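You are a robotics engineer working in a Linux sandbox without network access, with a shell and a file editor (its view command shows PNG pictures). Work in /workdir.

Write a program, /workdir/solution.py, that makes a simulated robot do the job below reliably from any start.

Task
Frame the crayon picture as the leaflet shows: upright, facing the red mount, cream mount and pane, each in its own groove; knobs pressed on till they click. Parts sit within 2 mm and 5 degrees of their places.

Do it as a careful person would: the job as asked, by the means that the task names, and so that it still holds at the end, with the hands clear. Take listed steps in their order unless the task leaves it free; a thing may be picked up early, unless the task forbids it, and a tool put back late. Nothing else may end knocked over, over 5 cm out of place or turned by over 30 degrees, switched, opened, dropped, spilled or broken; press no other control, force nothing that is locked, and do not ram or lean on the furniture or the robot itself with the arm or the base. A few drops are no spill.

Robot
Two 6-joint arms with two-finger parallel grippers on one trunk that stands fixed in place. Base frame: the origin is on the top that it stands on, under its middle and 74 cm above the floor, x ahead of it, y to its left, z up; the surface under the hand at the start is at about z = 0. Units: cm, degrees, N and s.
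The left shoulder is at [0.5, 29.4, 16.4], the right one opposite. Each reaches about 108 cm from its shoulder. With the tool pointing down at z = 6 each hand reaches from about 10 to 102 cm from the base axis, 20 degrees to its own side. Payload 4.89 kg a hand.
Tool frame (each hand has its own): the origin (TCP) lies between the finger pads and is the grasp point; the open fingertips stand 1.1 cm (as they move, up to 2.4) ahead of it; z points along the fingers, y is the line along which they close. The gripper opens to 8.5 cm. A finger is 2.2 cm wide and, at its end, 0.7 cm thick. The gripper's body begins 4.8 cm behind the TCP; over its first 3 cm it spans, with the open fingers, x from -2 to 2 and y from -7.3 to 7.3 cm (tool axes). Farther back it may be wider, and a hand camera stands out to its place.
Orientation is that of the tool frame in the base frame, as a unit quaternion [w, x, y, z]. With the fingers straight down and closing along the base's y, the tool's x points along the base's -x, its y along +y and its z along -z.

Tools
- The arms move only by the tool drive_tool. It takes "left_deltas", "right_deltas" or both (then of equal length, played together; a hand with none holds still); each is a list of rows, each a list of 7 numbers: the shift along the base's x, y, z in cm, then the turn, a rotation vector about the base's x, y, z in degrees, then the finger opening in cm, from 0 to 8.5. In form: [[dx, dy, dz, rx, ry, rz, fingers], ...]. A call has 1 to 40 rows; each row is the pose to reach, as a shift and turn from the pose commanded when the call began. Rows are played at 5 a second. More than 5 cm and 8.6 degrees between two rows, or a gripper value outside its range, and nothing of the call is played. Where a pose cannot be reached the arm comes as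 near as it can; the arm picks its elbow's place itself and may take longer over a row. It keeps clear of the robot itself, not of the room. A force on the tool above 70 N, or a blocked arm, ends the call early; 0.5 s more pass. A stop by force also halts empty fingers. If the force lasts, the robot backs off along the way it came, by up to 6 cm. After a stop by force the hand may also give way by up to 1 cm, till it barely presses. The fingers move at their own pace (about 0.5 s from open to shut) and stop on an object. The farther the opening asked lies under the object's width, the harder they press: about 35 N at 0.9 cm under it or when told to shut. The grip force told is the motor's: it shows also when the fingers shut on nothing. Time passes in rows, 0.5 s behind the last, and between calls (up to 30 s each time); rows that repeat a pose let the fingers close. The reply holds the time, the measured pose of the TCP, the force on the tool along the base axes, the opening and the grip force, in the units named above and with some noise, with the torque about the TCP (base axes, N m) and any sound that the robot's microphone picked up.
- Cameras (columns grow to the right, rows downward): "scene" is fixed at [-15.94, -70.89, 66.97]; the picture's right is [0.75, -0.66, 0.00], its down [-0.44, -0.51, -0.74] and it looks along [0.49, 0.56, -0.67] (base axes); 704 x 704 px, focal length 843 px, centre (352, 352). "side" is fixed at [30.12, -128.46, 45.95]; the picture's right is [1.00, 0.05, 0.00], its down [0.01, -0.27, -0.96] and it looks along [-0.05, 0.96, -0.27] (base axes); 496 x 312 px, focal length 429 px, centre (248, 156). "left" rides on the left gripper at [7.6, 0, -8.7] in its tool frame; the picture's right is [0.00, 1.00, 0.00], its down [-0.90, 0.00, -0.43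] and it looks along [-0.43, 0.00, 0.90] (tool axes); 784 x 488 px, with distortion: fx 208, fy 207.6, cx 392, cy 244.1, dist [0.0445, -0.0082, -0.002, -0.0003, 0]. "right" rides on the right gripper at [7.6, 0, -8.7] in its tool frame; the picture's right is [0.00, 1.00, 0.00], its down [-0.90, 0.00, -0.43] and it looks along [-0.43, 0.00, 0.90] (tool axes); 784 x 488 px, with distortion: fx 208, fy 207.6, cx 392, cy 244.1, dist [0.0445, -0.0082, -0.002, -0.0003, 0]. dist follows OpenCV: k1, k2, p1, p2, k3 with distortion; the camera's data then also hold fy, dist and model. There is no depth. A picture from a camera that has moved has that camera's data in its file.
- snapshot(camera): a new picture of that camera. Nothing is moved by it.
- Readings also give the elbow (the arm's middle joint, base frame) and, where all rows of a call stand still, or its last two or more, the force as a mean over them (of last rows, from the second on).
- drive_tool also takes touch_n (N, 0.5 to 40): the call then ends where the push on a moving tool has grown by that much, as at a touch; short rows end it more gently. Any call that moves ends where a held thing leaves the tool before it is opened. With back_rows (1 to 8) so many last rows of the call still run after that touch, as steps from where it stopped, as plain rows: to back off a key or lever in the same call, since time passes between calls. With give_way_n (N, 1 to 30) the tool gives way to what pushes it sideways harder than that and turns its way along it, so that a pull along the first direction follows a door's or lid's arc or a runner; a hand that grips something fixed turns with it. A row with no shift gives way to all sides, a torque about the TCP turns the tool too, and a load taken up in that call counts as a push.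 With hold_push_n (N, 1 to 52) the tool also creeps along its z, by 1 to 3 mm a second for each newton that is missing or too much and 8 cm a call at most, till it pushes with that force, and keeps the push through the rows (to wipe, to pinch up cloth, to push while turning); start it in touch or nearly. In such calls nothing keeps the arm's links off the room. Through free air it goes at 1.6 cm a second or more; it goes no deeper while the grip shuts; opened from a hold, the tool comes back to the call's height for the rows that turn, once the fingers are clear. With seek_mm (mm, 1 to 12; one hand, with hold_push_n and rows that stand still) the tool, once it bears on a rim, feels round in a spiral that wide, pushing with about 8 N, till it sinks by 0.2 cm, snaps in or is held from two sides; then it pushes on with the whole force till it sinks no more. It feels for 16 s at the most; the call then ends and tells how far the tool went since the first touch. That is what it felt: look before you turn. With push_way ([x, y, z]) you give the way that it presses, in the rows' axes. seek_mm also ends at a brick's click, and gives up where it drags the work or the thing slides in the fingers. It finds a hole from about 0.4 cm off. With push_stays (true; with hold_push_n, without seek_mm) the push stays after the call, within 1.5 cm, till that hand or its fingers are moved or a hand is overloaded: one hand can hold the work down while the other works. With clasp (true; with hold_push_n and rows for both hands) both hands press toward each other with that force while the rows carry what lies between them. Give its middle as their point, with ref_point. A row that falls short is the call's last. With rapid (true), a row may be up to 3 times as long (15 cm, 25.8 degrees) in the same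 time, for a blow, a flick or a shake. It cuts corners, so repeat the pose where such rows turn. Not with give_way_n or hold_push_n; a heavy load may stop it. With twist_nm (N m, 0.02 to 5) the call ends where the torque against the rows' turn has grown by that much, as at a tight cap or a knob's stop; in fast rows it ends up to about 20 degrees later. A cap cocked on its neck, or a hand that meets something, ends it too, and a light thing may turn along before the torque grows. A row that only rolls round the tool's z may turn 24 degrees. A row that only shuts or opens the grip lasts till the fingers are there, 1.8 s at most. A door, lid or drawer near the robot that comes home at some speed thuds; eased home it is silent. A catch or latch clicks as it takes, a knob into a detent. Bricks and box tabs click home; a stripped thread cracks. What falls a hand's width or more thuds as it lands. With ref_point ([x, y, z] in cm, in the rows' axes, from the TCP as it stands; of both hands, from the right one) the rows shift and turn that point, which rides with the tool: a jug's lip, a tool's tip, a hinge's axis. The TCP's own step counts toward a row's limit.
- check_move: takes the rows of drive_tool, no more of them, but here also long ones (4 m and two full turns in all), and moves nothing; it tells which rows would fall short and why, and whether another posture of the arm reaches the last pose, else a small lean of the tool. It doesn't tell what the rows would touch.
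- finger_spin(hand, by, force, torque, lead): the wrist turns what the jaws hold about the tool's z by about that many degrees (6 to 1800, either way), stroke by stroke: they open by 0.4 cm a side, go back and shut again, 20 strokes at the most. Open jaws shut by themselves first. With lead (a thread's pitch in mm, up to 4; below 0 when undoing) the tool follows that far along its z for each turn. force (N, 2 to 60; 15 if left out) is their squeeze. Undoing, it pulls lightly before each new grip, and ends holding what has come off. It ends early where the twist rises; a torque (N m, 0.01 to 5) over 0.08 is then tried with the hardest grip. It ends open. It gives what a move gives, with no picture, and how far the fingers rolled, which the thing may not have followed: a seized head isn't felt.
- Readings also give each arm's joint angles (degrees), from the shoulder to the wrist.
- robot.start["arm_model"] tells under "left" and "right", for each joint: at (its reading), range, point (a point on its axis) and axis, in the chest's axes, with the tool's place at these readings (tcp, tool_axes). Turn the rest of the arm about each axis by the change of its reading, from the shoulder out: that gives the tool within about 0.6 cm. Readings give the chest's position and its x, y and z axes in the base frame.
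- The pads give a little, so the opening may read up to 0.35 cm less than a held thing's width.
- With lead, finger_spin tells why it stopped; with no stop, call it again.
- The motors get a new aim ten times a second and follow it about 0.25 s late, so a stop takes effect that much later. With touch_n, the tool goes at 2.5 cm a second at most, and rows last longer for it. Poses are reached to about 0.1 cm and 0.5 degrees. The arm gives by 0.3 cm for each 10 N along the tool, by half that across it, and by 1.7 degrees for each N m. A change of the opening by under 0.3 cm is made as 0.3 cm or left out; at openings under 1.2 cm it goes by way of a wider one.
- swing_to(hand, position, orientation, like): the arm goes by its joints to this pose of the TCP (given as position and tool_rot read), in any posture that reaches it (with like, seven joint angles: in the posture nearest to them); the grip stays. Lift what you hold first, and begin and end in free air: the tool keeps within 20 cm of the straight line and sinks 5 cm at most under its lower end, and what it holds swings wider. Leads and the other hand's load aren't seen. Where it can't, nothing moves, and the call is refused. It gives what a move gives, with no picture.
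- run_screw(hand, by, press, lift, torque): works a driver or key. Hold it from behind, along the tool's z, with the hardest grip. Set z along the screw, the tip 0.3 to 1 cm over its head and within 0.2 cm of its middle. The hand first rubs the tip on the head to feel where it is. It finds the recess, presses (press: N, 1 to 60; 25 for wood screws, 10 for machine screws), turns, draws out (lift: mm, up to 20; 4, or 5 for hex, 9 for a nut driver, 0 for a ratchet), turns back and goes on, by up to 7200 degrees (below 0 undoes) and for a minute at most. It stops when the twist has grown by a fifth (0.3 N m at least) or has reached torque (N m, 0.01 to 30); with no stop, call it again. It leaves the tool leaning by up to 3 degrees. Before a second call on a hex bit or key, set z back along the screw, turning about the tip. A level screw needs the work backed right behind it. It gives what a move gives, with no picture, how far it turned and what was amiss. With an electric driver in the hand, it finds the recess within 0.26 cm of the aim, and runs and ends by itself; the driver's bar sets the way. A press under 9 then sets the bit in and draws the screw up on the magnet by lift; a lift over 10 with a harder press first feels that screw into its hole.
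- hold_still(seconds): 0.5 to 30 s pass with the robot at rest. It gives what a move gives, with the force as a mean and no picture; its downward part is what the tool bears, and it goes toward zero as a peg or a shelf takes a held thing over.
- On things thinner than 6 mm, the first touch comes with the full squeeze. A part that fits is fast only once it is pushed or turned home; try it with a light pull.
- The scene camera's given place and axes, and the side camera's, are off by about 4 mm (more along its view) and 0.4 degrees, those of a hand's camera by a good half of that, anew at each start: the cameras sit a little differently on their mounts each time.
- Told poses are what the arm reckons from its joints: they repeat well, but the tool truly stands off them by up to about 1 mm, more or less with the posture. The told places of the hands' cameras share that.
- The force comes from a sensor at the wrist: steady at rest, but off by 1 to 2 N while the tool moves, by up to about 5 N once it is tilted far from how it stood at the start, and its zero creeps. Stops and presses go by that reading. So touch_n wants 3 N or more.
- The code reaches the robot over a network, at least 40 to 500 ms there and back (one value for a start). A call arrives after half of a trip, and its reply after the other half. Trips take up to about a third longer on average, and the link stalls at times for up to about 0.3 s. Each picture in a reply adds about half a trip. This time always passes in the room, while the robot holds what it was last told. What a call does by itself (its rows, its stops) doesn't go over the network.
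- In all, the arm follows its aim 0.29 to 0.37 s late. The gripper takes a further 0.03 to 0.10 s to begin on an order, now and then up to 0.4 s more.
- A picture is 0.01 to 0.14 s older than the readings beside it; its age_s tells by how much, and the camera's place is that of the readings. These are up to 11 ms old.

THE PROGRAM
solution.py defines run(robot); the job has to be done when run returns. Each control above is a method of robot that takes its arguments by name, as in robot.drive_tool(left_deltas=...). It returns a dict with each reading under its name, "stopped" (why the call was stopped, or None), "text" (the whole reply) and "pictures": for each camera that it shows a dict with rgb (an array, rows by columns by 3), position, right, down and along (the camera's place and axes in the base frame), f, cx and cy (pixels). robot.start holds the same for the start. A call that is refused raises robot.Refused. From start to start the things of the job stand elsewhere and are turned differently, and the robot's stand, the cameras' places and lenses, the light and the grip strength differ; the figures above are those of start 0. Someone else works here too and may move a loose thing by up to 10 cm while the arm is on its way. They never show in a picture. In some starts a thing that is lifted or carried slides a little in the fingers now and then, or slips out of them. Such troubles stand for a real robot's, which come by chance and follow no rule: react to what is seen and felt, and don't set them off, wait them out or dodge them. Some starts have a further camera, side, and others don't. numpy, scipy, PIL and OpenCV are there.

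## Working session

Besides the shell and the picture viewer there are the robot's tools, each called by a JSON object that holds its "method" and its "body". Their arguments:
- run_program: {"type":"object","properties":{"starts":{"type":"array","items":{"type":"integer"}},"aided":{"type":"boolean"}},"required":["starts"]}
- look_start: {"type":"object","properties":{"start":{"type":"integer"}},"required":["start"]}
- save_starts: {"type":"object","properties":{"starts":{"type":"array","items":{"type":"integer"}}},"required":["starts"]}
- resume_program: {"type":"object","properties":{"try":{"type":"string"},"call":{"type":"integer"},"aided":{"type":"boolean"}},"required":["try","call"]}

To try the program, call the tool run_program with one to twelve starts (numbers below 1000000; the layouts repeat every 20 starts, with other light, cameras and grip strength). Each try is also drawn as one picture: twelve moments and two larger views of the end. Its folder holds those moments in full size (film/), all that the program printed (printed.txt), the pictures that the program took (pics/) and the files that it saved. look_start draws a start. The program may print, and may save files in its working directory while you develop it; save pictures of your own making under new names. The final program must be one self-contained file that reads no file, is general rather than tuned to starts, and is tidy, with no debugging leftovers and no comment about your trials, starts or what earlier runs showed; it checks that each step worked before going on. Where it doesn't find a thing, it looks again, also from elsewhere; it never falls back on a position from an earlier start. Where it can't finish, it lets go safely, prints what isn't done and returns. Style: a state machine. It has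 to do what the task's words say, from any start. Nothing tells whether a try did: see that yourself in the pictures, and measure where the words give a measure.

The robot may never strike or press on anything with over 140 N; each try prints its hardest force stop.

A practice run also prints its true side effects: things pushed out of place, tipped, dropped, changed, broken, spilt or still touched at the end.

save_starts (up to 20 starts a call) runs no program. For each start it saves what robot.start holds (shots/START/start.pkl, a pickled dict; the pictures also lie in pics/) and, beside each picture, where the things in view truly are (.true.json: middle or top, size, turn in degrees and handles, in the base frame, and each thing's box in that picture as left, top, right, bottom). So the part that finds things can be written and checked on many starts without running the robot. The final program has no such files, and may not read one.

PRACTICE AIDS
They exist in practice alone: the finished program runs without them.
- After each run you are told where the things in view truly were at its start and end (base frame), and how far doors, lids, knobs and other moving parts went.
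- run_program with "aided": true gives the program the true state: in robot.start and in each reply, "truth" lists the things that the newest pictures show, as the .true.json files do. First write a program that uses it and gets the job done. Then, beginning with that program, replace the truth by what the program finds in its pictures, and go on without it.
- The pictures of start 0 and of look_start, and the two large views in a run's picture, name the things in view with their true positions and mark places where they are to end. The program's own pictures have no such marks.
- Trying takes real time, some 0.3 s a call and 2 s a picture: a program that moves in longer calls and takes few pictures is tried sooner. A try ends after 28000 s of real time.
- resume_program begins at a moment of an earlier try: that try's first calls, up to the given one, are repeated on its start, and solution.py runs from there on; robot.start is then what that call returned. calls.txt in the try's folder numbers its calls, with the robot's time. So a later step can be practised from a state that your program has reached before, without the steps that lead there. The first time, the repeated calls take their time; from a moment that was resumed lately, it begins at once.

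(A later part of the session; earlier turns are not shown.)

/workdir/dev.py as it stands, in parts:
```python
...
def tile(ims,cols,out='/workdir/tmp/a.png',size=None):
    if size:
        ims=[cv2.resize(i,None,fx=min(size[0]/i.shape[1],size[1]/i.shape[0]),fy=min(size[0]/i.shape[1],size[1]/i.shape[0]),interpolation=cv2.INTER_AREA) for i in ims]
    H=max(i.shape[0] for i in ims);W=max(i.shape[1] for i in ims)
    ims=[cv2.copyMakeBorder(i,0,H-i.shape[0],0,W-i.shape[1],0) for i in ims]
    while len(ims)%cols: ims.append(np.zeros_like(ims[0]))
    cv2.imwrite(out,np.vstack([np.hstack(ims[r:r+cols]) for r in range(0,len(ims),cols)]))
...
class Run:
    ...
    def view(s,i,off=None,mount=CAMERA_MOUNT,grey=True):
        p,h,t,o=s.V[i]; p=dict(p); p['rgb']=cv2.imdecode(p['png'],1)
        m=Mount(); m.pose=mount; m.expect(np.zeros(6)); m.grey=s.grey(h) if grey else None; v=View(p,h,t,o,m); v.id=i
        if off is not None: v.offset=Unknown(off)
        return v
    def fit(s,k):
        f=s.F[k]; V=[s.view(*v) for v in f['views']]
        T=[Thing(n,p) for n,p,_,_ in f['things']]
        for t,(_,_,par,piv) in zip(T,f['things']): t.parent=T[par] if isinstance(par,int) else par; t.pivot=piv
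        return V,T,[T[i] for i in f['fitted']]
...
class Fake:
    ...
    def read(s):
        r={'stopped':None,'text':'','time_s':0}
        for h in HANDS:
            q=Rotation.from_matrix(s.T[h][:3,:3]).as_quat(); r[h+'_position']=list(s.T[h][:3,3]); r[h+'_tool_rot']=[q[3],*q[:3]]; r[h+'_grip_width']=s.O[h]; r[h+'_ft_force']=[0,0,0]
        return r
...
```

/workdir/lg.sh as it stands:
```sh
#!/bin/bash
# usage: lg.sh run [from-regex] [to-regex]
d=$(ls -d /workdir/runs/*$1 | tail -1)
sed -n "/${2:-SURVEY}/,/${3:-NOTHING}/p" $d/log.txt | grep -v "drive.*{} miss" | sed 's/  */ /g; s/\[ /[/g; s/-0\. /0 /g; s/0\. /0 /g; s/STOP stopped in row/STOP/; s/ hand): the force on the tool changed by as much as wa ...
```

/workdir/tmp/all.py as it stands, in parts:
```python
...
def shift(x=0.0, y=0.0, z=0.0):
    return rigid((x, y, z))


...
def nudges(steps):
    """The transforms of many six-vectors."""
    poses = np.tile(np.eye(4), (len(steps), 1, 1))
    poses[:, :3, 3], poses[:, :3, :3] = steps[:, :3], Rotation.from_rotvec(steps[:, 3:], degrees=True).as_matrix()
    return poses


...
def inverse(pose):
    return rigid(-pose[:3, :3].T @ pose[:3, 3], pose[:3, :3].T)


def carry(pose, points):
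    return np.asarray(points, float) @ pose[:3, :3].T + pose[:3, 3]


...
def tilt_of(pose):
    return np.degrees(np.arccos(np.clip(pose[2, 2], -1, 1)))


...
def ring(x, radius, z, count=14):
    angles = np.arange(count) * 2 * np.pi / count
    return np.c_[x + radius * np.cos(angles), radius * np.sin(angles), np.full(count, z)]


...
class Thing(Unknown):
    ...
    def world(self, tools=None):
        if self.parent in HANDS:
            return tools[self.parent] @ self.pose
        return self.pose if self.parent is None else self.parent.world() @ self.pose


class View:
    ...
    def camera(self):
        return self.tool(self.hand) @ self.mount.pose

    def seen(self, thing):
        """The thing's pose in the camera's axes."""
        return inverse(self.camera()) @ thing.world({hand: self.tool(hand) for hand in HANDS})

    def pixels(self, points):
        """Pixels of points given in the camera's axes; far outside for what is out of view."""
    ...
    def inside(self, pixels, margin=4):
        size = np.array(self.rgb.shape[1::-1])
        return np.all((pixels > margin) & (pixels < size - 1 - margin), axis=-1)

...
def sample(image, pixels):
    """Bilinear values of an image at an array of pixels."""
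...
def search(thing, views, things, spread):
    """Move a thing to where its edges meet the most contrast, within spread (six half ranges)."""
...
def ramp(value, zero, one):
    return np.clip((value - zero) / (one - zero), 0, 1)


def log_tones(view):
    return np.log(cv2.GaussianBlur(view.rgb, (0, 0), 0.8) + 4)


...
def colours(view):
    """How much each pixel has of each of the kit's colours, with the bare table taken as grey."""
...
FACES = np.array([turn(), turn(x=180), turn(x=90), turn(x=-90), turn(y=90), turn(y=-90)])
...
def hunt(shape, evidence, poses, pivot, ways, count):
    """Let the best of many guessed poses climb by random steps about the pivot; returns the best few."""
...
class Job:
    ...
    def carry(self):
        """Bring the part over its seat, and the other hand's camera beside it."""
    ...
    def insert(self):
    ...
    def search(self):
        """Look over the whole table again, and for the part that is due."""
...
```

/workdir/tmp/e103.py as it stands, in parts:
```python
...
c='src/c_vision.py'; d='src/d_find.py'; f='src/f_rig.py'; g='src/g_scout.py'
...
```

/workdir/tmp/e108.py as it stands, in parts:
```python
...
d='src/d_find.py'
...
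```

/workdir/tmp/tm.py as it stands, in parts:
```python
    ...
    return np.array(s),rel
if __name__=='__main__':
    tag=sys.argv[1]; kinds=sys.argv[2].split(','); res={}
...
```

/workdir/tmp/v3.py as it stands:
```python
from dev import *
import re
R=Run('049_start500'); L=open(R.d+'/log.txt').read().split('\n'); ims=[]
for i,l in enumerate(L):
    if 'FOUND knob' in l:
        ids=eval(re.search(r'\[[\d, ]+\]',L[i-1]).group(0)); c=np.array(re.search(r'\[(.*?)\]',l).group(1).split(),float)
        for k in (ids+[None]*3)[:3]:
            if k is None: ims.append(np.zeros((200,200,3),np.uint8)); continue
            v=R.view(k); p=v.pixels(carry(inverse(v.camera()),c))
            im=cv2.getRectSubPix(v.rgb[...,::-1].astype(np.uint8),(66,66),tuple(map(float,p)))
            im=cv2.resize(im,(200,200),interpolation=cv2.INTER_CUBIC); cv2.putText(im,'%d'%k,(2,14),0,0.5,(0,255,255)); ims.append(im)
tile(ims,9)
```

```bash
cd /workdir && W=170 ./lg.sh 049_start500 "STATE.*APPROACH knob\|== APPROACH knob" | grep -v "fit#" | head -150; cat devsrc/log.py | head -120
```

```text
 603.1 == APPROACH knob right call 270 cpu 69
 619.9 drive right {'touch_n': 5} miss [0.02 0.02 -0.02 -0.38 -0.11 0.11] F [0.8 0.1 -0.4] open 4.60 
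 624.1 == GRASP knob right call 279 cpu 70
 625.4 rest [0.4 1.1 -0.3]
 631.5 drive right {'touch_n': 15} rel [-15.58 -38.38 -12.65 0.2 0.23 -54.42] F [0.7 0.4 -1.6] open 2.16 
 632.8 rest [0.6 0.5 -1.9]
 634.6 drive right {'touch_n': 15} rel [-15.61 -38.38 -11.63 0.2 0.23 -54.42] F [0.6 0.1 -1.5] open 2.16 
 634.6 == CARRY knob right call 285 cpu 70
 637.8 drive right {} rel [13.12 -16.88 -3.17 -0.39 -0.18 2.86] F [0.3 0.7 0 ] open 0.00 STOP 10 (right hand): the held thing left the tool; the commanded pose is now th 
 637.8 !! TROUBLE the right arm did not arrive (stopped in row 10 (right hand): the held thing left the tool; the commanded pose is now the measured one)
 637.8 == RECOVER knob right call 286 cpu 70
 639.4 drive right {} rel [13.12 -16.88 -3.17 -0.37 -0.09 2.73] F [0.1 0.5 -0.1] open 0.00 
 643.9 drive right {'touch_n': 15} miss [-0.01 -0.01 -0.03 0 0 0 ] F [-0.2 0.1 -0.4] open 1.60 
 647.7 drive right {'touch_n': 15} miss [0.04 0.04 0.06 0 0 0 ] F [0.5 0.2 -0.5] open 1.60 
 647.7 == SEARCH knob right call 290 cpu 70
 717.3 FOUND knob [28.55 -25.21 2.66] z axis [0.03 0.02 -1. ] y axis [0 -1. -0.02] []
 717.3 == PLAN knob right call 316 cpu 93
 717.3 plan right knob grasp [0.98 0.56 -1.1 -75. 129.9 30 ] open 4.6 direct False
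 717.3 == APPROACH knob right call 316 cpu 100
 735.9 drive right {'touch_n': 5} miss [-0.05 -0.03 -0.05 0.02 -0.26 0.29] F [2. 1.2 -0.9] open 4.60 
 739.0 == GRASP knob right call 324 cpu 100
 740.3 rest [1.8 1.3 -0.6]
 746.4 drive right {'touch_n': 15} rel [11.87 -19.43 -10.95 -172.3 -45.33 -1.45] F [0.9 1.1 -1.1] open 2.20 
 747.7 rest [0.9 1.2 -0.9]
 749.5 drive right {'touch_n': 15} rel [11.87 -19.44 -9.99 -172.3 -45.33 -1.45] F [1.2 0.8 -1.5] open 2.20 
 749.5 == EXAMINE knob right call 330 cpu 101
 774.1 == CARRY knob right call 338 cpu 108
 774.1 == SET_DOWN knob right call 338 cpu 108
 801.3 drive right {'touch_n': 4} rel [9.68 -10.56 -15.09 -28.08 -102.14 -21.52] F [2.4 0.3 0.8] open 2.20 STOP 30 (right) touch
 805.6 == SEARCH knob right call 344 cpu 109
 908.9 FOUND knob [35.23 -17.79 0.77] z axis [0.83 -0.55 0.07] y axis [-0.06 0.04 1. ] []
 908.9 == PLAN knob right call 376 cpu 141
 908.9 plan right knob grasp [0 1.95 1.98 -60 0 90 ] open 4.6 direct False
 908.9 == APPROACH knob right call 376 cpu 143
 928.9 drive right {'touch_n': 5} miss [0.02 0.04 -0.01 -0.12 0.05 -0.03] F [1.5 0.9 -0.3] open 4.64 
 928.9 == GRASP knob right call 383 cpu 144
 930.7 rest [1.8 0.6 -0.6]
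 936.7 drive right {'touch_n': 15} rel [8.25 -10.33 -13.78 52.57 84.17 90.44] F [1.2 0.9 -1.2] open 2.40 
 938.1 rest [1.2 0.7 -1.2]
 940.1 drive right {'touch_n': 15} rel [8.25 -10.32 -12.26 52.57 84.17 90.44] F [0.3 1.2 -1.3] open 2.40 
 940.1 == EXAMINE knob right call 389 cpu 144
 971.2 == CARRY knob right call 398 cpu 150
 971.2 == SET_DOWN knob right call 398 cpu 150
 990.1 drive right {'touch_n': 4} rel [7.11 -9.1 -15.27 43.6 -77.28 -100.41] F [2.6 0.2 1.2] open 2.40 STOP 29 (right) touch
 994.6 == SEARCH knob right call 403 cpu 150
1062.4 FOUND knob [35.17 -15.06 0.75] z axis [0.02 0.03 1. ] y axis [0 1. -0.03] []
1062.4 == PLAN knob right call 426 cpu 175
1062.4 plan right knob grasp [0 0 2.86 0 0 90 ] open 4.6 direct True
1062.4 == APPROACH knob right call 426 cpu 176
1077.8 drive right {'touch_n': 5} miss [0 0.09 0.05 -0.26 -0.05 -0.3 ] F [0.9 0.6 0.8] open 4.68 
1081.0 == GRASP knob right call 434 cpu 176
1082.3 rest [0.8 0.1 0 ]
1088.4 drive right {'touch_n': 15} rel [6.3 -8.6 -14.45 -2.51 0.12 59.45] F [0.9 -0.6 -0.6] open 2.36 
1089.8 rest [1. -0.3 -0.8]
1091.4 drive right {'touch_n': 15} rel [6.31 -8.6 -13.93 -2.39 0.09 59.62] F [0.8 -0.1 -1.4] open 2.36 
1091.4 == CARRY knob right call 440 cpu 176
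1100.7 == ALIGN knob right call 443 cpu 177
1100.7 !! TROUBLE the knob is not where it was
1100.7 == RECOVER knob right call 445 cpu 177
1103.5 drive right {} rel [-0.06 -0.04 3.83 -0.2 -0.11 -0.27] F [1.2 0.1 -1. ] open 2.36 
1105.9 drive right {'touch_n': 20} rel [-0.02 0.01 5.32 -0.2 -0.11 -0.27] F [1.1 0.5 -1.8] open 2.36 
1107.1 drive right {'touch_n': 15} rel [-0.03 0 5.32 -0.2 -0.11 -0.27] F [0.7 0.6 -1.4] open 2.36 
1107.1 == EXAMINE knob right call 448 cpu 177
1134.6 == CARRY knob right call 456 cpu 183
1134.6 == SET_DOWN knob right call 456 cpu 183
1154.7 drive right {'touch_n': 4} rel [8.75 -10.43 -16.13 -14.9 4.18 -30.44] F [0.9 -0.8 0.7] open 2.36 STOP 29 (right) touch
1158.9 == SEARCH knob right call 461 cpu 184
1257.3 FOUND knob [35.8 -17.95 1.18] z axis [0.42 0.88 -0.23] y axis [0.11 0.2 0.97] []
1257.3 == PLAN knob right call 494 cpu 212
1257.3 plan right knob grasp [0 1.69 0.85 -90 0 -90 ] open 4.6 direct False
1257.3 == APPROACH knob right call 494 cpu 214
1274.0 drive right {'touch_n': 5} miss [0.01 0.03 0.08 0.12 -0.07 -0.08] F [0.4 0.4 -0.1] open 4.56 
1276.8 == GRASP knob right call 502 cpu 215
1278.1 rest [0.6 0.5 -0.2]
1284.1 drive right {'touch_n': 15} rel [9.83 -10.28 -13.08 36.34 -121.54 -95.82] F [1.2 0.6 -0.7] open 2.20 
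1285.4 rest [0.8 0.3 -0.8]
1287.4 drive right {'touch_n': 15} rel [9.82 -10.29 -11.66 36.34 -121.54 -95.82] F [1.1 0 -0.9] open 2.20 
1287.4 == EXAMINE knob right call 508 cpu 215
1311.5 == CARRY knob right call 515 cpu 219
1311.5 == SET_DOWN knob right call 515 cpu 219
1331.9 drive right {'touch_n': 4} rel [11.68 -5.63 -15.71 15.79 57.39 139.8 ] F [2.1 -0.9 2. ] open 2.20 STOP 30 (right) touch
1336.4 == SEARCH knob right call 520 cpu 220
1432.0 FOUND knob [43.3 -18.02 1.21] z axis [-0.08 0.09 0.99] y axis [0 1. -0.09] []
1432.0 == PLAN knob right call 551 cpu 247
1432.0 plan right knob grasp [0 0 2.54 0 0 0 ] open 4.6 direct True
1432.0 == APPROACH knob right call 551 cpu 248
1442.5 !! TROUBLE the knob is not where it was
1442.5 == RECOVER knob right call 554 cpu 249
1445.8 drive right {'touch_n': 15} miss [-0.01 -0.02 0.01 0 0 0 ] F [1.2 0 -0.3] open 4.64 
1449.6 drive right {'touch_n': 15} miss [0.02 -0.01 0.02 0 0 0 ] F [0.4 -0.2 0.2] open 4.64 
1449.6 == SEARCH knob right call 556 cpu 249
1525.1 FOUND knob [36.92 -16.98 0.88] z axis [0.03 0 -1. ] y axis [0 -1. 0.] []
1525.1 == PLAN knob right call 582 cpu 272
1525.1 plan right knob grasp [0 1.13 -1.1 -150 0 90 ] open 4.6 direct False
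1525.1 == APPROACH knob right call 582 cpu 278
1543.6 drive right {'touch_n': 5} miss [-0.07 0.02 0.01 0.1 -0.06 0.14] F [2. 0.1 0.4] open 4.64 
1543.6 == GRASP knob right call 588 cpu 278
1545.4 rest [2.4 0.3 0.3]
1551.4 drive right {'touch_n': 15} rel [8.93 -7.95 -12.67 -155.71 -88.67 -2.7 ] F [1.5 0.2 -0.5] open 2.20 
1552.7 rest [1.5 0.1 -0.3]
1554.5 drive right {'touch_n': 15} rel [8.91 -8. -11.66 -155.71 -88.67 -2.7 ] F [2.5 0.4 -0.7] open 2.20 
1554.5 == EXAMINE knob right call 594 cpu 278
1577.8 == CARRY knob right call 601 cpu 284
1577.8 == SET_DOWN knob right call 601 cpu 284
1599.6 drive right {'touch_n': 4} rel [9.55 -10.62 -14.89 60.18 -104.89 -79.96] F [2.4 0.2 1.2] open 2.20 STOP 29 (right) touch
1604.1 == SEARCH knob right call 606 cpu 285
1679.1 FOUND knob [35.73 -18.25 1.12] z axis [-0.01 1. -0.08] y axis [0 0.08 1. ] []
1679.1 == PLAN knob right call 631 cpu 308
1679.1 plan right knob grasp [0 1.69 0.85 -90 0 -90 ] open 4.6 direct False
1679.1 == APPROACH knob right call 631 cpu 311
1694.3 drive right {'touch_n': 5} miss [0.04 0.04 -0.03 -0.05 0.24 0.04] F [0.8 1. -0.5] open 4.64 
1697.1 == GRASP knob right call 639 cpu 311
1698.4 rest [1.6 0.1 -0.2]
1704.1 drive right {'touch_n': 15} rel [10.22 -10.1 -13.3 54.54 -95.25 -87.46] F [0.8 0 -0.4] open 0.00 STOP 7 (right hand): the held thing left the tool; the commanded p
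1705.4 rest [1.1 0 -0.4]
1705.4 !! TROUBLE the knob has slipped from the fingers
1705.4 == UNLOAD knob right call 644 cpu 311
1707.4 drive right {'touch_n': 15} rel [10.21 -10.15 -11.83 54.54 -95.25 -87.46] F [1.1 0.7 -0.7] open 0.00 
1709.4 drive right {'touch_n': 4} rel [10.24 -10.04 -13.36 54.54 -95.25 -87.46] F [1.1 0.3 0.9] open 0.00 STOP 6 (right) touch
1711.4 !! TROUBLE the knob has slipped from the fingers
1711.4 == INSPECT knob right call 647 cpu 311
1714.2 drive right {'touch_n': 15} miss [0.02 -0.11 0.01 0 0 0 ] F [1.4 0.2 -0.2] open 3.80 
1718.0 drive right {'touch_n': 15} miss [0 0.08 0.04 0 0 0 ] F [0.7 0.5 -0.7] open 3.80 
1740.5 misfit post [0.02 0.04 0.01 0.22 0.02 0.35]
1740.5 misfit post [-0.02 0.04 -0.01 -0.05 0 -0.09]
1740.5 misfit picture [-0.01 0.04 0.05 -0.05 -0.01 0.03]
1740.5 misfit red mount [0.04 0.09 -0.04 0.29 -0.08 0.11]
1740.5 misfit cream mount [-0.14 -0.06 0 0.02 -0.04 0.35]
1740.5 misfit pane [-0.04 -0.01 0.01 0.13 -0.02 0.1 ]
1740.5 misfit rail [-0.05 0.05 -0.1 0.44 -0.11 0.14]
1740.5 == RETIRE knob right call 658 cpu 313
import pickle, time as _time, copy as _copy, traceback as _tb
np.set_printoptions(precision=2,suppress=True,linewidth=200)
_L=open('log.txt','w'); _VIEWS=[]; _FITS=[]; _JOB=[None]
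def _log(*a):
    t=_JOB[0].rig.reading['time_s'] if _JOB[0] else 0
    print('%6.1f'%t,*a,file=_L,flush=True)
def _six(p): return np.r_[p[:3,3],rotvec(p[:3,:3])]
def _wrap(cls,name,after=None,before=None):
    f=getattr(cls,name)
    def g(self,*a,**k):
        b=before(self,*a,**k) if before else None
        r=f(self,*a,**k)
        if after: after(self,r,b,*a,**k)
        return r
    setattr(cls,name,g)
import io as _io
_STATES=[]
class _P(pickle.Pickler):
    def persistent_id(s,o):
        if isinstance(o,type) and globals().get(o.__name__) is o and o is not Rotation: return ('c',o.__name__)
        if isinstance(o,Shape): return ('s',[k for k,v in SHAPES.items() if v is o][0])
        if type(o).__name__=='_Count': return ('r',0)
def _dump(job):
    r,t=job.rig.reading,job.trouble; job.rig.reading={k:v for k,v in r.items() if k not in('pictures','truth')}; job.trouble=None
    b=_io.BytesIO(); _P(b).dump(job); job.rig.reading,job.trouble=r,t; return b.getvalue()
def _load(data,robot):
    class U(pickle.Unpickler):
        def persistent_load(s,p): return globals()[p[1]] if p[0]=='c' else SHAPES[p[1]] if p[0]=='s' else robot
    return U(_io.BytesIO(data)).load()
def _state(name):
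    f=getattr(Job,name)
    def g(self):
        _STATES.append((_N[0],name,_dump(self)))
        _log('==',name.upper(),self.part.name if self.part else '',self.hand or '','call',_N[0],'cpu %.0f'%_time.process_time())
        try: return f(self)
        except Trouble as e: _log('!! TROUBLE',e); raise
    setattr(Job,name,g)
for _s in State:
    if _s.name!='DONE': _state(_s.name.lower())
def _truth(rig,p):
    w={'red mount':'red','cream mount':'cream','picture':'crayon'}.get(p.name,p.name)
    return [(t['centre'],t['yaw'],t['tilt']) for t in _TRUTH.values() if w in t['name']]
_TRUTH={}
def _looked(self,v,b,hand):
    v.id=len(_VIEWS); v.call=_N[0]
    _VIEWS.append(({'png':cv2.imencode('.png',v.rgb.astype(np.uint8))[1],'f':v.focal[0],'fy':v.focal[1],'cx':v.centre[0]+.5,'cy':v.centre[1]+.5,'dist':v.dist},hand,v.tools,v.openings))
_wrap(Rig,'look',_looked)
def _snap(views,things,fitted):
    al=list(things)+[t for t in fitted if t not in things]
    for t in list(al):
        if isinstance(t.parent,Thing) and t.parent not in al: al.append(t.parent)
    return dict(views=[(v.id,v.offset.pose.copy(),v.mount.pose.copy()) for v in views],
        things=[(t.name,t.pose.copy(),al.index(t.parent) if isinstance(t.parent,Thing) else t.parent,t.pivot.copy()) for t in al],fitted=[al.index(t) for t in fitted])
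_refine=refine; _QUIET=[False]
def refine(fitted,views,things,*a,**k):
    before=[t.pose.copy() for t in fitted]
    r=_refine(fitted,views,things,*a,**k)
    if things and not _QUIET[0]:
        _FITS.append(_snap(views,things,fitted))
        if len(fitted)>1: _log('  joint#%d'%(len(_FITS)-1),[v.id for v in views],' | '.join('%s %.2f %s'%(t.name,s,gap(b@t.pivot,t.pose@t.pivot)) for t,s,b in zip(fitted,r,before)),'off',_six(views[-1].offset.pose))
    return r
def _fitted(self,r,b,thing,views,*a,**k):
    if self.rig.things: _log('  fit#%d'%(len(_FITS)-1),thing.name,[v.id for v in views],'%.2f'%r,'moved',gap(b@thing.pivot,thing.pose@thing.pivot))
_wrap(Scout,'fit',_fitted,lambda self,t,*a,**k:t.pose.copy())
def _drove(self,r,b,hand,poses,grip=None,**o):
    tx=self.reading['text']; snd=[l for l in tx.split('\n') if 'sound' in l.lower() or 'microph' in l.lower() or 'heard' in l.lower()]
    if o or r or snd or len(poses)==3 and grip is not None:
        j=_JOB[0]; h='rel %s'%gap(j.tool_over_seat(0)@j.part.pose,self.tool(hand)@j.part.pose) if j.part is not None and j.part.parent==hand else 'miss %s'%gap(poses[-1],self.tool(hand))
        _log('  drive',hand,o,h,'F',np.array(self.reading[hand+'_ft_force']),'open %.2f'%self.opening(hand),'STOP '+str(r)[:90] if r else '',snd or '')
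_wrap(Rig,'drive',_drove)
_wrap(Rig,'resting_force',lambda s,r,b,h:_log('  rest',r))
_wrap(Job,'plan',lambda s,r,b:s.part and _log('  plan',s.hand,s.part.name,*(('grasp',split_pose(s.move.grasp.pose),'open',s.move.opening,'direct',s.move.direct) if r is State.APPROACH else ('entry',split_pose(s.move.entry()),'dip %.0f'%s.move.dip,s.move.reach,s.move.length) if r is State.SCOOP else (s.move[-1],))))
_wrap(Scout,'find',lambda s,r,b,p,*a:_log('  FOUND',p.name,(p.world()@p.shape.centre)[:3,3],'z axis',p.world()[:3,2],'y axis',p.world()[:3,1],_truth(s.rig,p)))
_wrap(Frame,'fits',lambda s,r,b,p,*a:_log('  misfit',p.name,s.misfit(p,*a)))
_wrap(Scout,'calibrate',lambda s,r,b,h,f:_log('  mount',h,gap(CAMERA_MOUNT,s.rig.mounts[h].pose),'foot',_six(f.pose)))
_wrap(Scout,'survey',lambda s,r,b:_log('  found',[(t.name,_six(t.pose)[[0,1,5]].round(1).tolist()) for t in s.rig.things[:4]]))
_wrap(Scout,'name_sheets',lambda s,r,b,sh:_log('  sheets',[(t.name,_six(t.pose)[[0,1,5]].round(1).tolist()) for t in sh]))
_N=[0]
class _Count:
    def __init__(s,r): s.r=r; s.start=r.start; s.Refused=r.Refused; s.T=open('texts.txt','w')
    def __getattr__(s,n):
        f=getattr(s.r,n)
        def g(**k):
            _N[0]+=1; o=f(**k)
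            if o.get('truth'):
                for nm in {t['name'] for t in o['truth']}:
                    for i,t in enumerate([t for t in o['truth'] if t['name']==nm]): _TRUTH[nm,i]=t
            if n!='snapshot': print(_N[0],n,{a:b for a,b in k.items() if 'deltas' not in a},o['text'],file=s.T,flush=True)
            return o
        return g
RESUME=None
def run(robot):
    robot=_Count(robot)
    if RESUME:
        import base64
        _N[0]=RESUME[0]; job=_load(base64.b64decode(RESUME[2]),robot)
        for k,v in vars(Job(robot)).items(): vars(job).setdefault(k,v)
        vars(job.planner).setdefault("tried",[])
        for m in job.rig.mounts.values(): vars(m).setdefault("grey",np.array([4.82,4.86,4.87]))
        job.rig.reading=robot.start; first=[getattr(State,RESUME[1].upper())]; sv=Job.survey
        Job.survey=lambda s: first.pop() if first else sv(s)
    else: job=Job(robot)
    _JOB[0]=job
    try: job.run()
    except Exception: _log(_tb.format_exc()); raise
    finally:
        pickle.dump((_VIEWS,_FITS),open('fits.pkl','wb')); pickle.dump(_STATES,open('states.pkl','wb'))
        print('mounted',len(job.frame.parts) if job.frame else 0,'clicks',job.rig.clicks)
```

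```bash
cd /workdir && ./py tmp/v3.py && grep -l "FOUND knob" runs/*/log.txt
```

```text
runs/026_start21/log.txt
runs/028_start103/log.txt
runs/030_start128/log.txt
runs/037_start200/log.txt
runs/048_start319/log.txt
runs/048_start421/log.txt
runs/049_start500/log.txt
```

View /workdir/tmp/a.png

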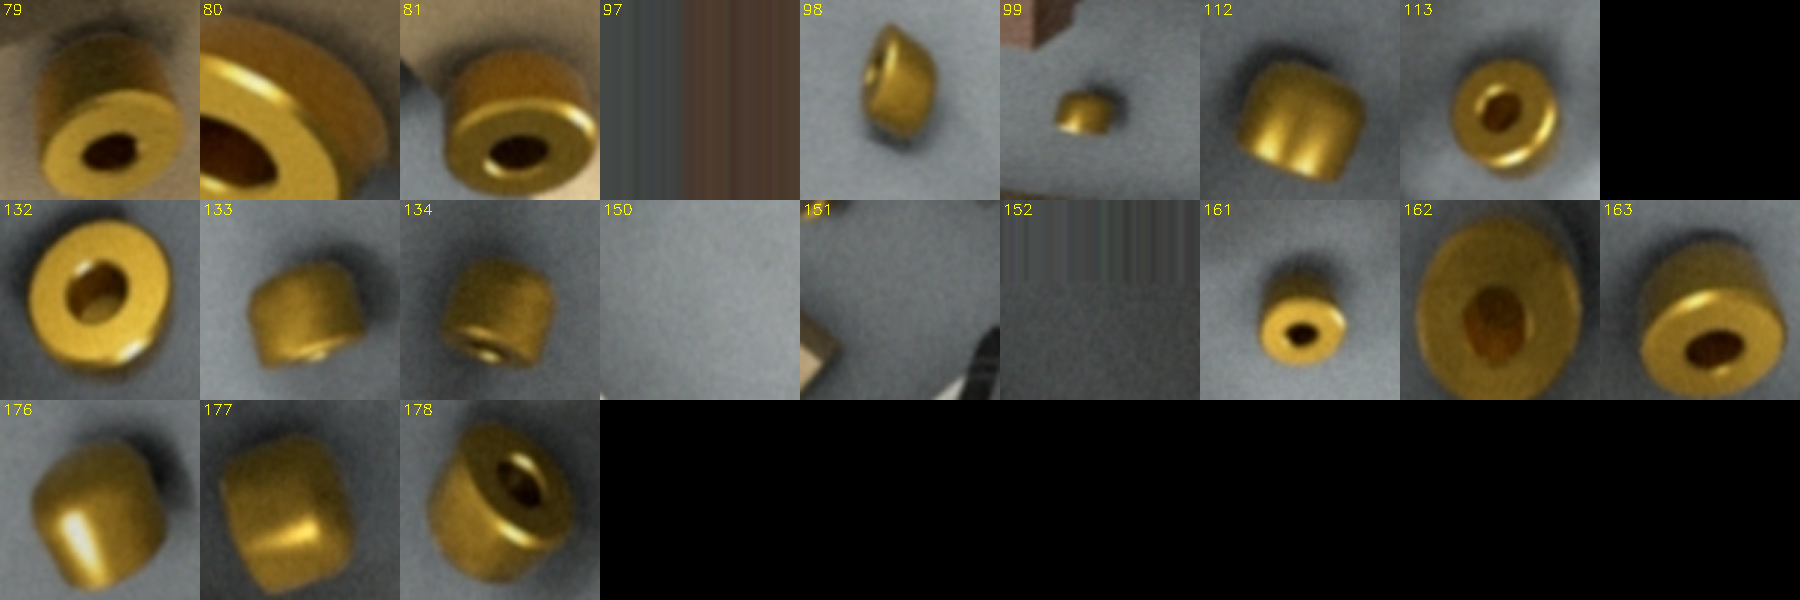

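```bash
cd /workdir && cat > tmp/kn.py <<'EOF'
from dev import *
import re
def cases():
    out=[]
    for run in ('028_start103','030_start128','037_start200','048_start319','048_start421','049_start500'):
        try: R=Run(run)
        except Exception as e: print(run,e); continue
        L=open(R.d+'/log.txt').read().split('\n'); seen=set()
        for i,l in enumerate(L):
            m=re.search(r'fit#(\d+) knob (\[[\d, ]+\]) ([\d.]+)',l)
            if m:
                ids=tuple(eval(m.group(2)))
                if 2<=len(ids)<=3 and len({R.V[k][1] for k in ids})==1 and ids not in seen:
                    seen.add(ids); out.append((run,R,int(m.group(1)),ids,float(m.group(3))))
    return out
if __name__=='__main__':
    ims=[]
    for run,R,k,ids,s in cases():
        V,T,F=R.fit(k); c=(F[0].world()@F[0].shape.centre)[:3,3]; print(run,k,ids,s,c)
        if s<0.2: continue
        for v in (V+[None])[:3]:
            if v is None: ims+=[np.zeros((130,130,3),np.uint8)]*2; continue
            q=carry(inverse(v.camera()),c); p=v.pixels(q); r=int(2.4*208/q[2])
            a=cv2.getRectSubPix(v.rgb[...,::-1].astype(np.uint8),(2*r,2*r),tuple(map(float,p)))
            b=cv2.getRectSubPix((255*colours(v)['brass']).astype(np.uint8),(2*r,2*r),tuple(map(float,p)))
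            a=cv2.resize(a,(130,130),interpolation=cv2.INTER_CUBIC); cv2.putText(a,'%d'%v.id,(2,14),0,0.5,(0,255,255))
            ims+=[a,cv2.resize(cv2.merge([b]*3),(130,130))]
    tile(ims,12)
EOF
./py tmp/kn.py
```

```text
028_start103 338 (82, 83, 84) 0.54 [ 24.73  -14.97    1.155]
028_start103 460 (97, 98, 99) 0.84 [ 39.725 -17.973   0.88 ]
028_start103 558 (109, 110, 111) 0.83 [ 36.458 -17.909   0.884]
028_start103 644 (119, 120, 121) 0.8 [35.076  9.305 17.308]
030_start128 222 (36, 37, 38) 0.76 [38.245 13.871 17.366]
037_start200 731 (137, 138, 139) 0.81 [ 28.648 -31.434   2.754]
037_start200 861 (154, 155, 156) 0.72 [ 25.753 -29.079   2.973]
037_start200 983 (169, 170, 171) 0.62 [ 35.384 -18.141   1.2  ]
037_start200 1099 (184, 185, 186) 0.8 [ 40.359 -17.968   0.915]
037_start200 1173 (192, 193, 194) 0.81 [39.291 -5.203 17.289]
048_start319 518 (77, 78, 79) 0.85 [ 27.692 -36.714   2.655]
048_start319 612 (90, 91, 92) 0.78 [44.108 -7.504 17.278]
048_start421 813 (125, 126, 127) 0.8 [ 35.115 -35.051   2.727]
048_start421 907 (138, 139, 140) 0.71 [22.728  5.84  17.287]
049_start500 564 (79, 80, 81) 0.46 [ 28.621 -25.226   2.275]
049_start500 690 (94, 95, 96) 0.51 [ 35.014 -17.628   0.752]
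049_start500 732 (97, 98, 99) 0.0 [39.936 -5.61  17.347]
049_start500 864 (112, 113) 0.63 [ 35.174 -15.065   0.746]
049_start500 1006 (129, 130, 131) 0.82 [ 23.163 -36.258   2.601]
049_start500 1048 (132, 133, 134) 0.56 [ 35.756 -18.07    1.28 ]
049_start500 1171 (147, 148, 149) 0.52 [ 43.301 -18.019   1.206]
049_start500 1213 (150, 151, 152) 0.0 [39.431 -5.713 17.369]
049_start500 1325 (161, 162, 163) 0.66 [ 36.924 -16.993   1.181]
049_start500 1451 (176, 177, 178) 0.53 [ 35.744 -18.374   1.265]
```

View /workdir/tmp/a.png

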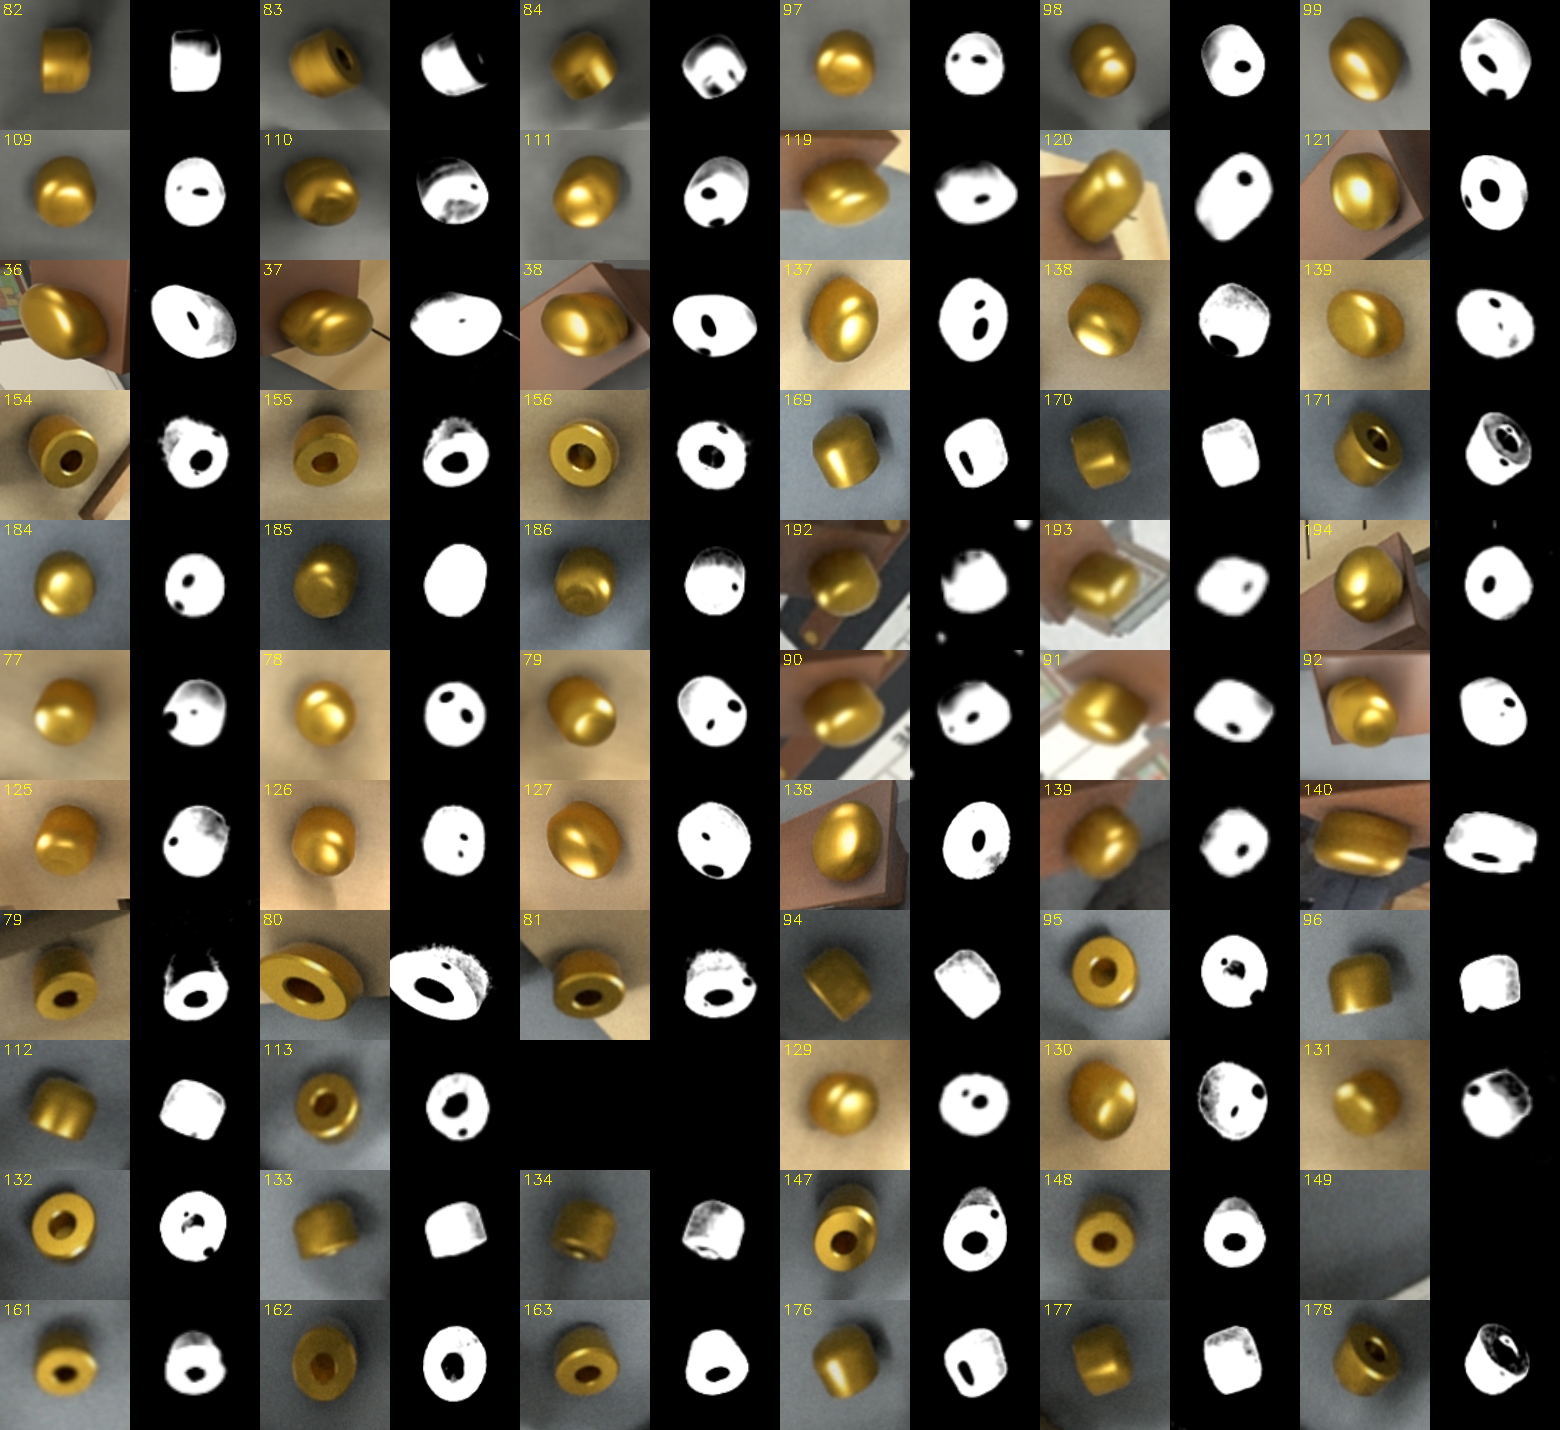

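```bash
cd /workdir && cat > tmp/kn2.py <<'EOF'
from dev import *
import sys; sys.path.insert(0,'tmp')
from kn import cases
ims=[]
for run,R,k,ids,s in cases():
    V,T,F=R.fit(k); c=(F[0].world()@F[0].shape.centre)[:3,3]
    if s<0.2 or c[2]>10: continue
    for v in (V+[None])[:3]:
        if v is None: ims+=[np.zeros((130,130,3),np.uint8)]*2; continue
        q=carry(inverse(v.camera()),c); p=v.pixels(q); r=int(2.4*208/q[2])
        a=cv2.getRectSubPix(v.rgb[...,::-1].astype(np.uint8),(2*r,2*r),tuple(map(float,p)))
        t=log_tones(v)-v.mount.grey; y=t[...,1]-t[...,2]; red=t[...,0]-t[...,1]
        m=np.dstack([y>0.5,y>0.65,y>0.8]).astype(np.uint8)*255
        b=cv2.getRectSubPix(m,(2*r,2*r),tuple(map(float,p)))
        a=cv2.resize(a,(130,130),interpolation=cv2.INTER_CUBIC); cv2.putText(a,'%d'%v.id,(2,14),0,0.5,(0,255,255))
        ims+=[a,cv2.resize(b,(130,130))]
tile(ims,12)
EOF
./py tmp/kn2.py
```

```text
(no output)
```

View /workdir/tmp/a.png

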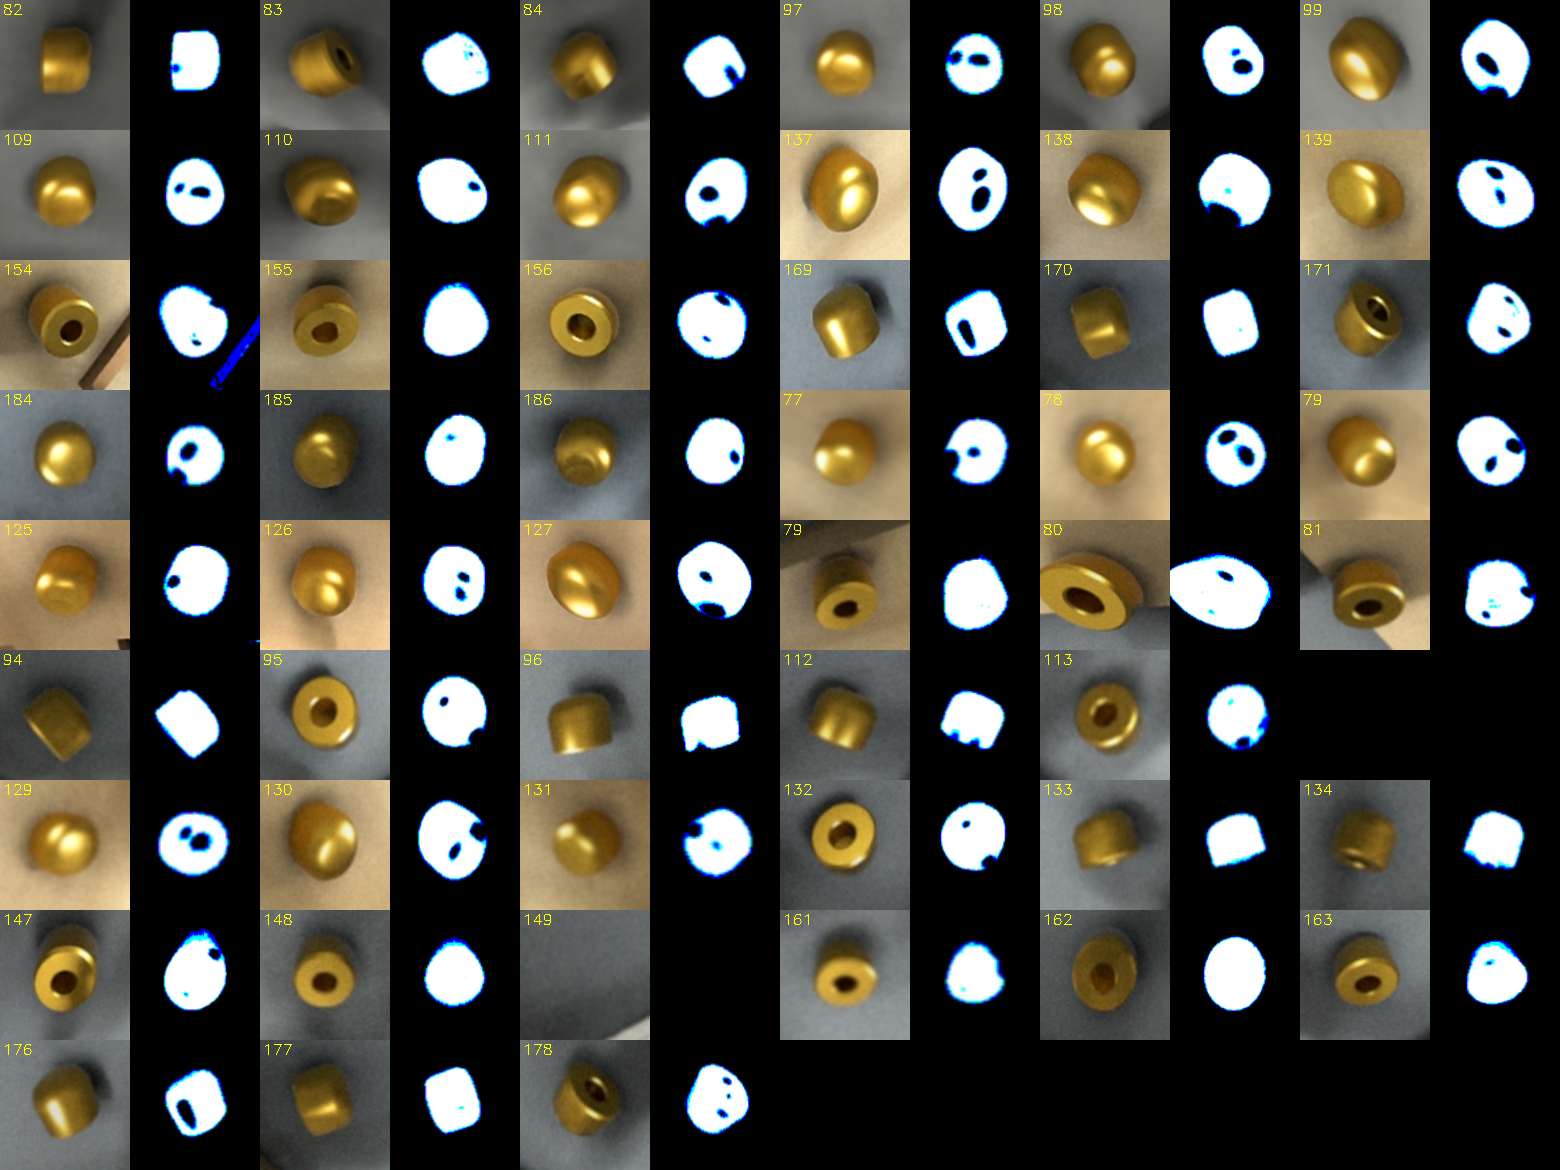

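```bash
cd /workdir && cp -r src tmp/src_2330 && cat > tmp/kn3.py <<'EOF'
from dev import *
import sys,time; sys.path.insert(0,'tmp')
from kn import cases
COMPASS=ring(0,1,0,24)[:,:2]
class Outline:
    def __init__(self, view, knob):
        self.view=view
        tones=log_tones(view)-view.mount.grey
        self.light=tones.mean(2)
        labels=ndimage.label(tones[...,1]-tones[...,2]>0.6)[0]
        pixels=view.pixels(carry(view.seen(knob),knob.shape.clouds[0]))
        met=labels[tuple(pixels[view.inside(pixels)].round().astype(int).T[::-1])]
        blob=np.argwhere(labels==np.bincount(met[met>0]).argmax())[:,::-1] if met.any() else np.full((1,2),-99)
        self.extent=(blob@COMPASS.T).max(0)+0.3
    def rate(self,shape,poses,blur):
        poses=inverse(self.view.camera())@poses
        def project(points): return self.view.pixels(points@poses[:,:3,:3].transpose(0,2,1)+poses[:,None,:3,3])
        misses=(project(shape.clouds[0])@COMPASS.T).max(1)-self.extent
        hole,face=(sample(self.light,project(ring(0,r,0,8))) for r in (0.24,0.72))
        facing=ramp(np.sum(poses[:,:3,2]*poses[:,:3,3],1)/np.linalg.norm(poses[:,:3,3],axis=1),0.25,0.6)
        dark=ramp(np.percentile(face,25,axis=1)-np.percentile(hole,65,axis=1),-0.1,0.4)
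        return np.c_[np.mean(1/(1+(misses/blur)**2),1),0.8+0.4*facing*(dark-0.5)]
ims=[]
for run,R,k,ids,s in cases():
    V,T,F=R.fit(k); kn=F[0]; sh=kn.shape; c=(kn.world()@sh.centre)[:3,3]
    if s<0.2: continue
    t0=time.time()
    O=[Outline(v,kn) for v in V]
    ch=np.random.default_rng(5)
    poses=shift(*c)@nudges(ch.normal(0,1,(6000,6))*(0.3,0.3,0.3,0,0,200))@FACES[ch.integers(6,size=6000)]@inverse(sh.centre)
    b=hunt(sh,O,poses,sh.centre,np.array([.25,.25,.25,8,8,0]),1)[0]
    r=np.array([o.rate(sh,b[None],1)[0] for o in O])
    print(run,ids,(b@sh.centre)[:3,3],'tilt %.0f'%tilt_of(b),'yaw %.0f'%np.degrees(np.arctan2(b[1,2],b[0,2])),r.T.round(2).tolist(),'%.1fs'%(time.time()-t0))
    if c[2]>10: continue
    for v in (V+[None])[:3]:
        if v is None: ims+=[np.zeros((130,130,3),np.uint8)]; continue
        q=carry(inverse(v.camera()),c); p=v.pixels(q); r=int(2.0*208/q[2]); S=170/(2*r)
        a=cv2.getRectSubPix(v.rgb[...,::-1].astype(np.uint8),(2*r,2*r),tuple(map(float,p)))
        a=cv2.resize(a,(170,170),interpolation=cv2.INTER_CUBIC); cv2.putText(a,'%d'%v.id,(2,14),0,0.5,(0,255,255))
        P=inverse(v.camera())@b
        f=lambda pts:((v.pixels(carry(P,pts))-p)*S+84.5).round().astype(np.int32)
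        cv2.polylines(a,[cv2.convexHull(f(sh.clouds[0]))],True,(0,255,0))
        if P[:3,2]@P[:3,3]>0: cv2.polylines(a,[f(ring(0,.44,0))],True,(255,255,0))
        ims+=[a]
tile(ims,9)
EOF
./py tmp/kn3.py
```

```text
028_start103 (82, 83, 84) [ 24.699 -14.896   1.034] tilt 107 yaw 8 [[0.45, 0.47, 0.55], [0.8, 1.0, 0.8]] 8.5s
028_start103 (97, 98, 99) [ 39.718 -17.95    0.795] tilt 14 yaw -111 [[0.61, 0.82, 0.45], [0.8, 0.8, 0.8]] 7.6s
028_start103 (109, 110, 111) [ 36.461 -17.911   0.814] tilt 10 yaw -41 [[0.55, 0.76, 0.57], [0.8, 0.8, 0.8]] 7.9s
028_start103 (119, 120, 121) [35.062  9.273 17.238] tilt 3 yaw 168 [[0.63, 0.72, 0.76], [0.8, 0.8, 0.8]] 7.0s
030_start128 (36, 37, 38) [38.244 13.855 17.296] tilt 6 yaw 99 [[0.68, 0.79, 0.73], [0.8, 0.8, 0.8]] 7.7s
037_start200 (137, 138, 139) [ 28.65  -31.446   2.707] tilt 3 yaw -83 [[0.9, 0.81, 0.93], [0.8, 0.8, 0.8]] 7.4s
037_start200 (154, 155, 156) [ 25.78  -29.048   2.664] tilt 171 yaw 108 [[0.74, 0.54, 0.76], [1.0, 1.0, 1.0]] 9.3s
037_start200 (169, 170, 171) [ 35.377 -18.158   1.06 ] tilt 105 yaw 94 [[0.54, 0.47, 0.54], [0.8, 0.8, 1.0]] 9.5s
037_start200 (184, 185, 186) [ 40.362 -17.981   0.853] tilt 7 yaw -73 [[0.54, 0.78, 0.8], [0.8, 0.8, 0.8]] 9.1s
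037_start200 (192, 193, 194) [39.292 -5.182 17.219] tilt 11 yaw -21 [[0.79, 0.71, 0.7], [0.8, 0.8, 0.8]] 8.1s
048_start319 (77, 78, 79) [ 27.697 -36.693   2.62 ] tilt 2 yaw 140 [[0.92, 0.93, 0.92], [0.8, 0.8, 0.8]] 7.4s
048_start319 (90, 91, 92) [43.967 -7.609 17.081] tilt 72 yaw -140 [[0.77, 0.7, 0.75], [0.8, 0.8, 0.8]] 7.1s
048_start421 (125, 126, 127) [ 35.123 -35.049   2.688] tilt 1 yaw 157 [[0.88, 0.93, 0.9], [0.8, 0.8, 0.8]] 8.5s
048_start421 (138, 139, 140) [22.734  5.836 17.285] tilt 5 yaw 161 [[0.69, 0.71, 0.63], [0.8, 0.8, 0.8]] 8.1s
049_start500 (79, 80, 81) [ 28.635 -25.187   2.652] tilt 174 yaw 104 [[0.28, 0.69, 0.7], [0.99, 1.0, 1.0]] 8.3s
049_start500 (94, 95, 96) [ 34.967 -17.817   0.982] tilt 129 yaw 88 [[0.4, 0.88, 0.43], [0.8, 1.0, 0.8]] 12.5s
049_start500 (112, 113) [ 35.051 -15.086   0.818] tilt 142 yaw 131 [[0.48, 0.8], [0.73, 1.0]] 6.3s
049_start500 (129, 130, 131) [ 23.161 -36.251   2.555] tilt 1 yaw 136 [[0.95, 0.94, 0.91], [0.8, 0.8, 0.8]] 10.0s
049_start500 (132, 133, 134) [ 35.725 -17.999   0.908] tilt 116 yaw 80 [[0.66, 0.37, 0.56], [1.0, 0.8, 0.8]] 9.0s
049_start500 (147, 148, 149) [ 43.217 -17.942   0.922] tilt 156 yaw 127 [[0.65, 0.42, 0.0], [1.0, 0.99, 0.67]] 9.9s
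049_start500 (161, 162, 163) [ 36.981 -17.053   0.876] tilt 168 yaw -53 [[0.47, 0.71, 0.42], [1.0, 1.0, 1.0]] 7.1s
049_start500 (176, 177, 178) [ 35.77  -18.344   1.103] tilt 105 yaw 84 [[0.46, 0.51, 0.48], [0.8, 0.8, 1.0]] 7.2s
```

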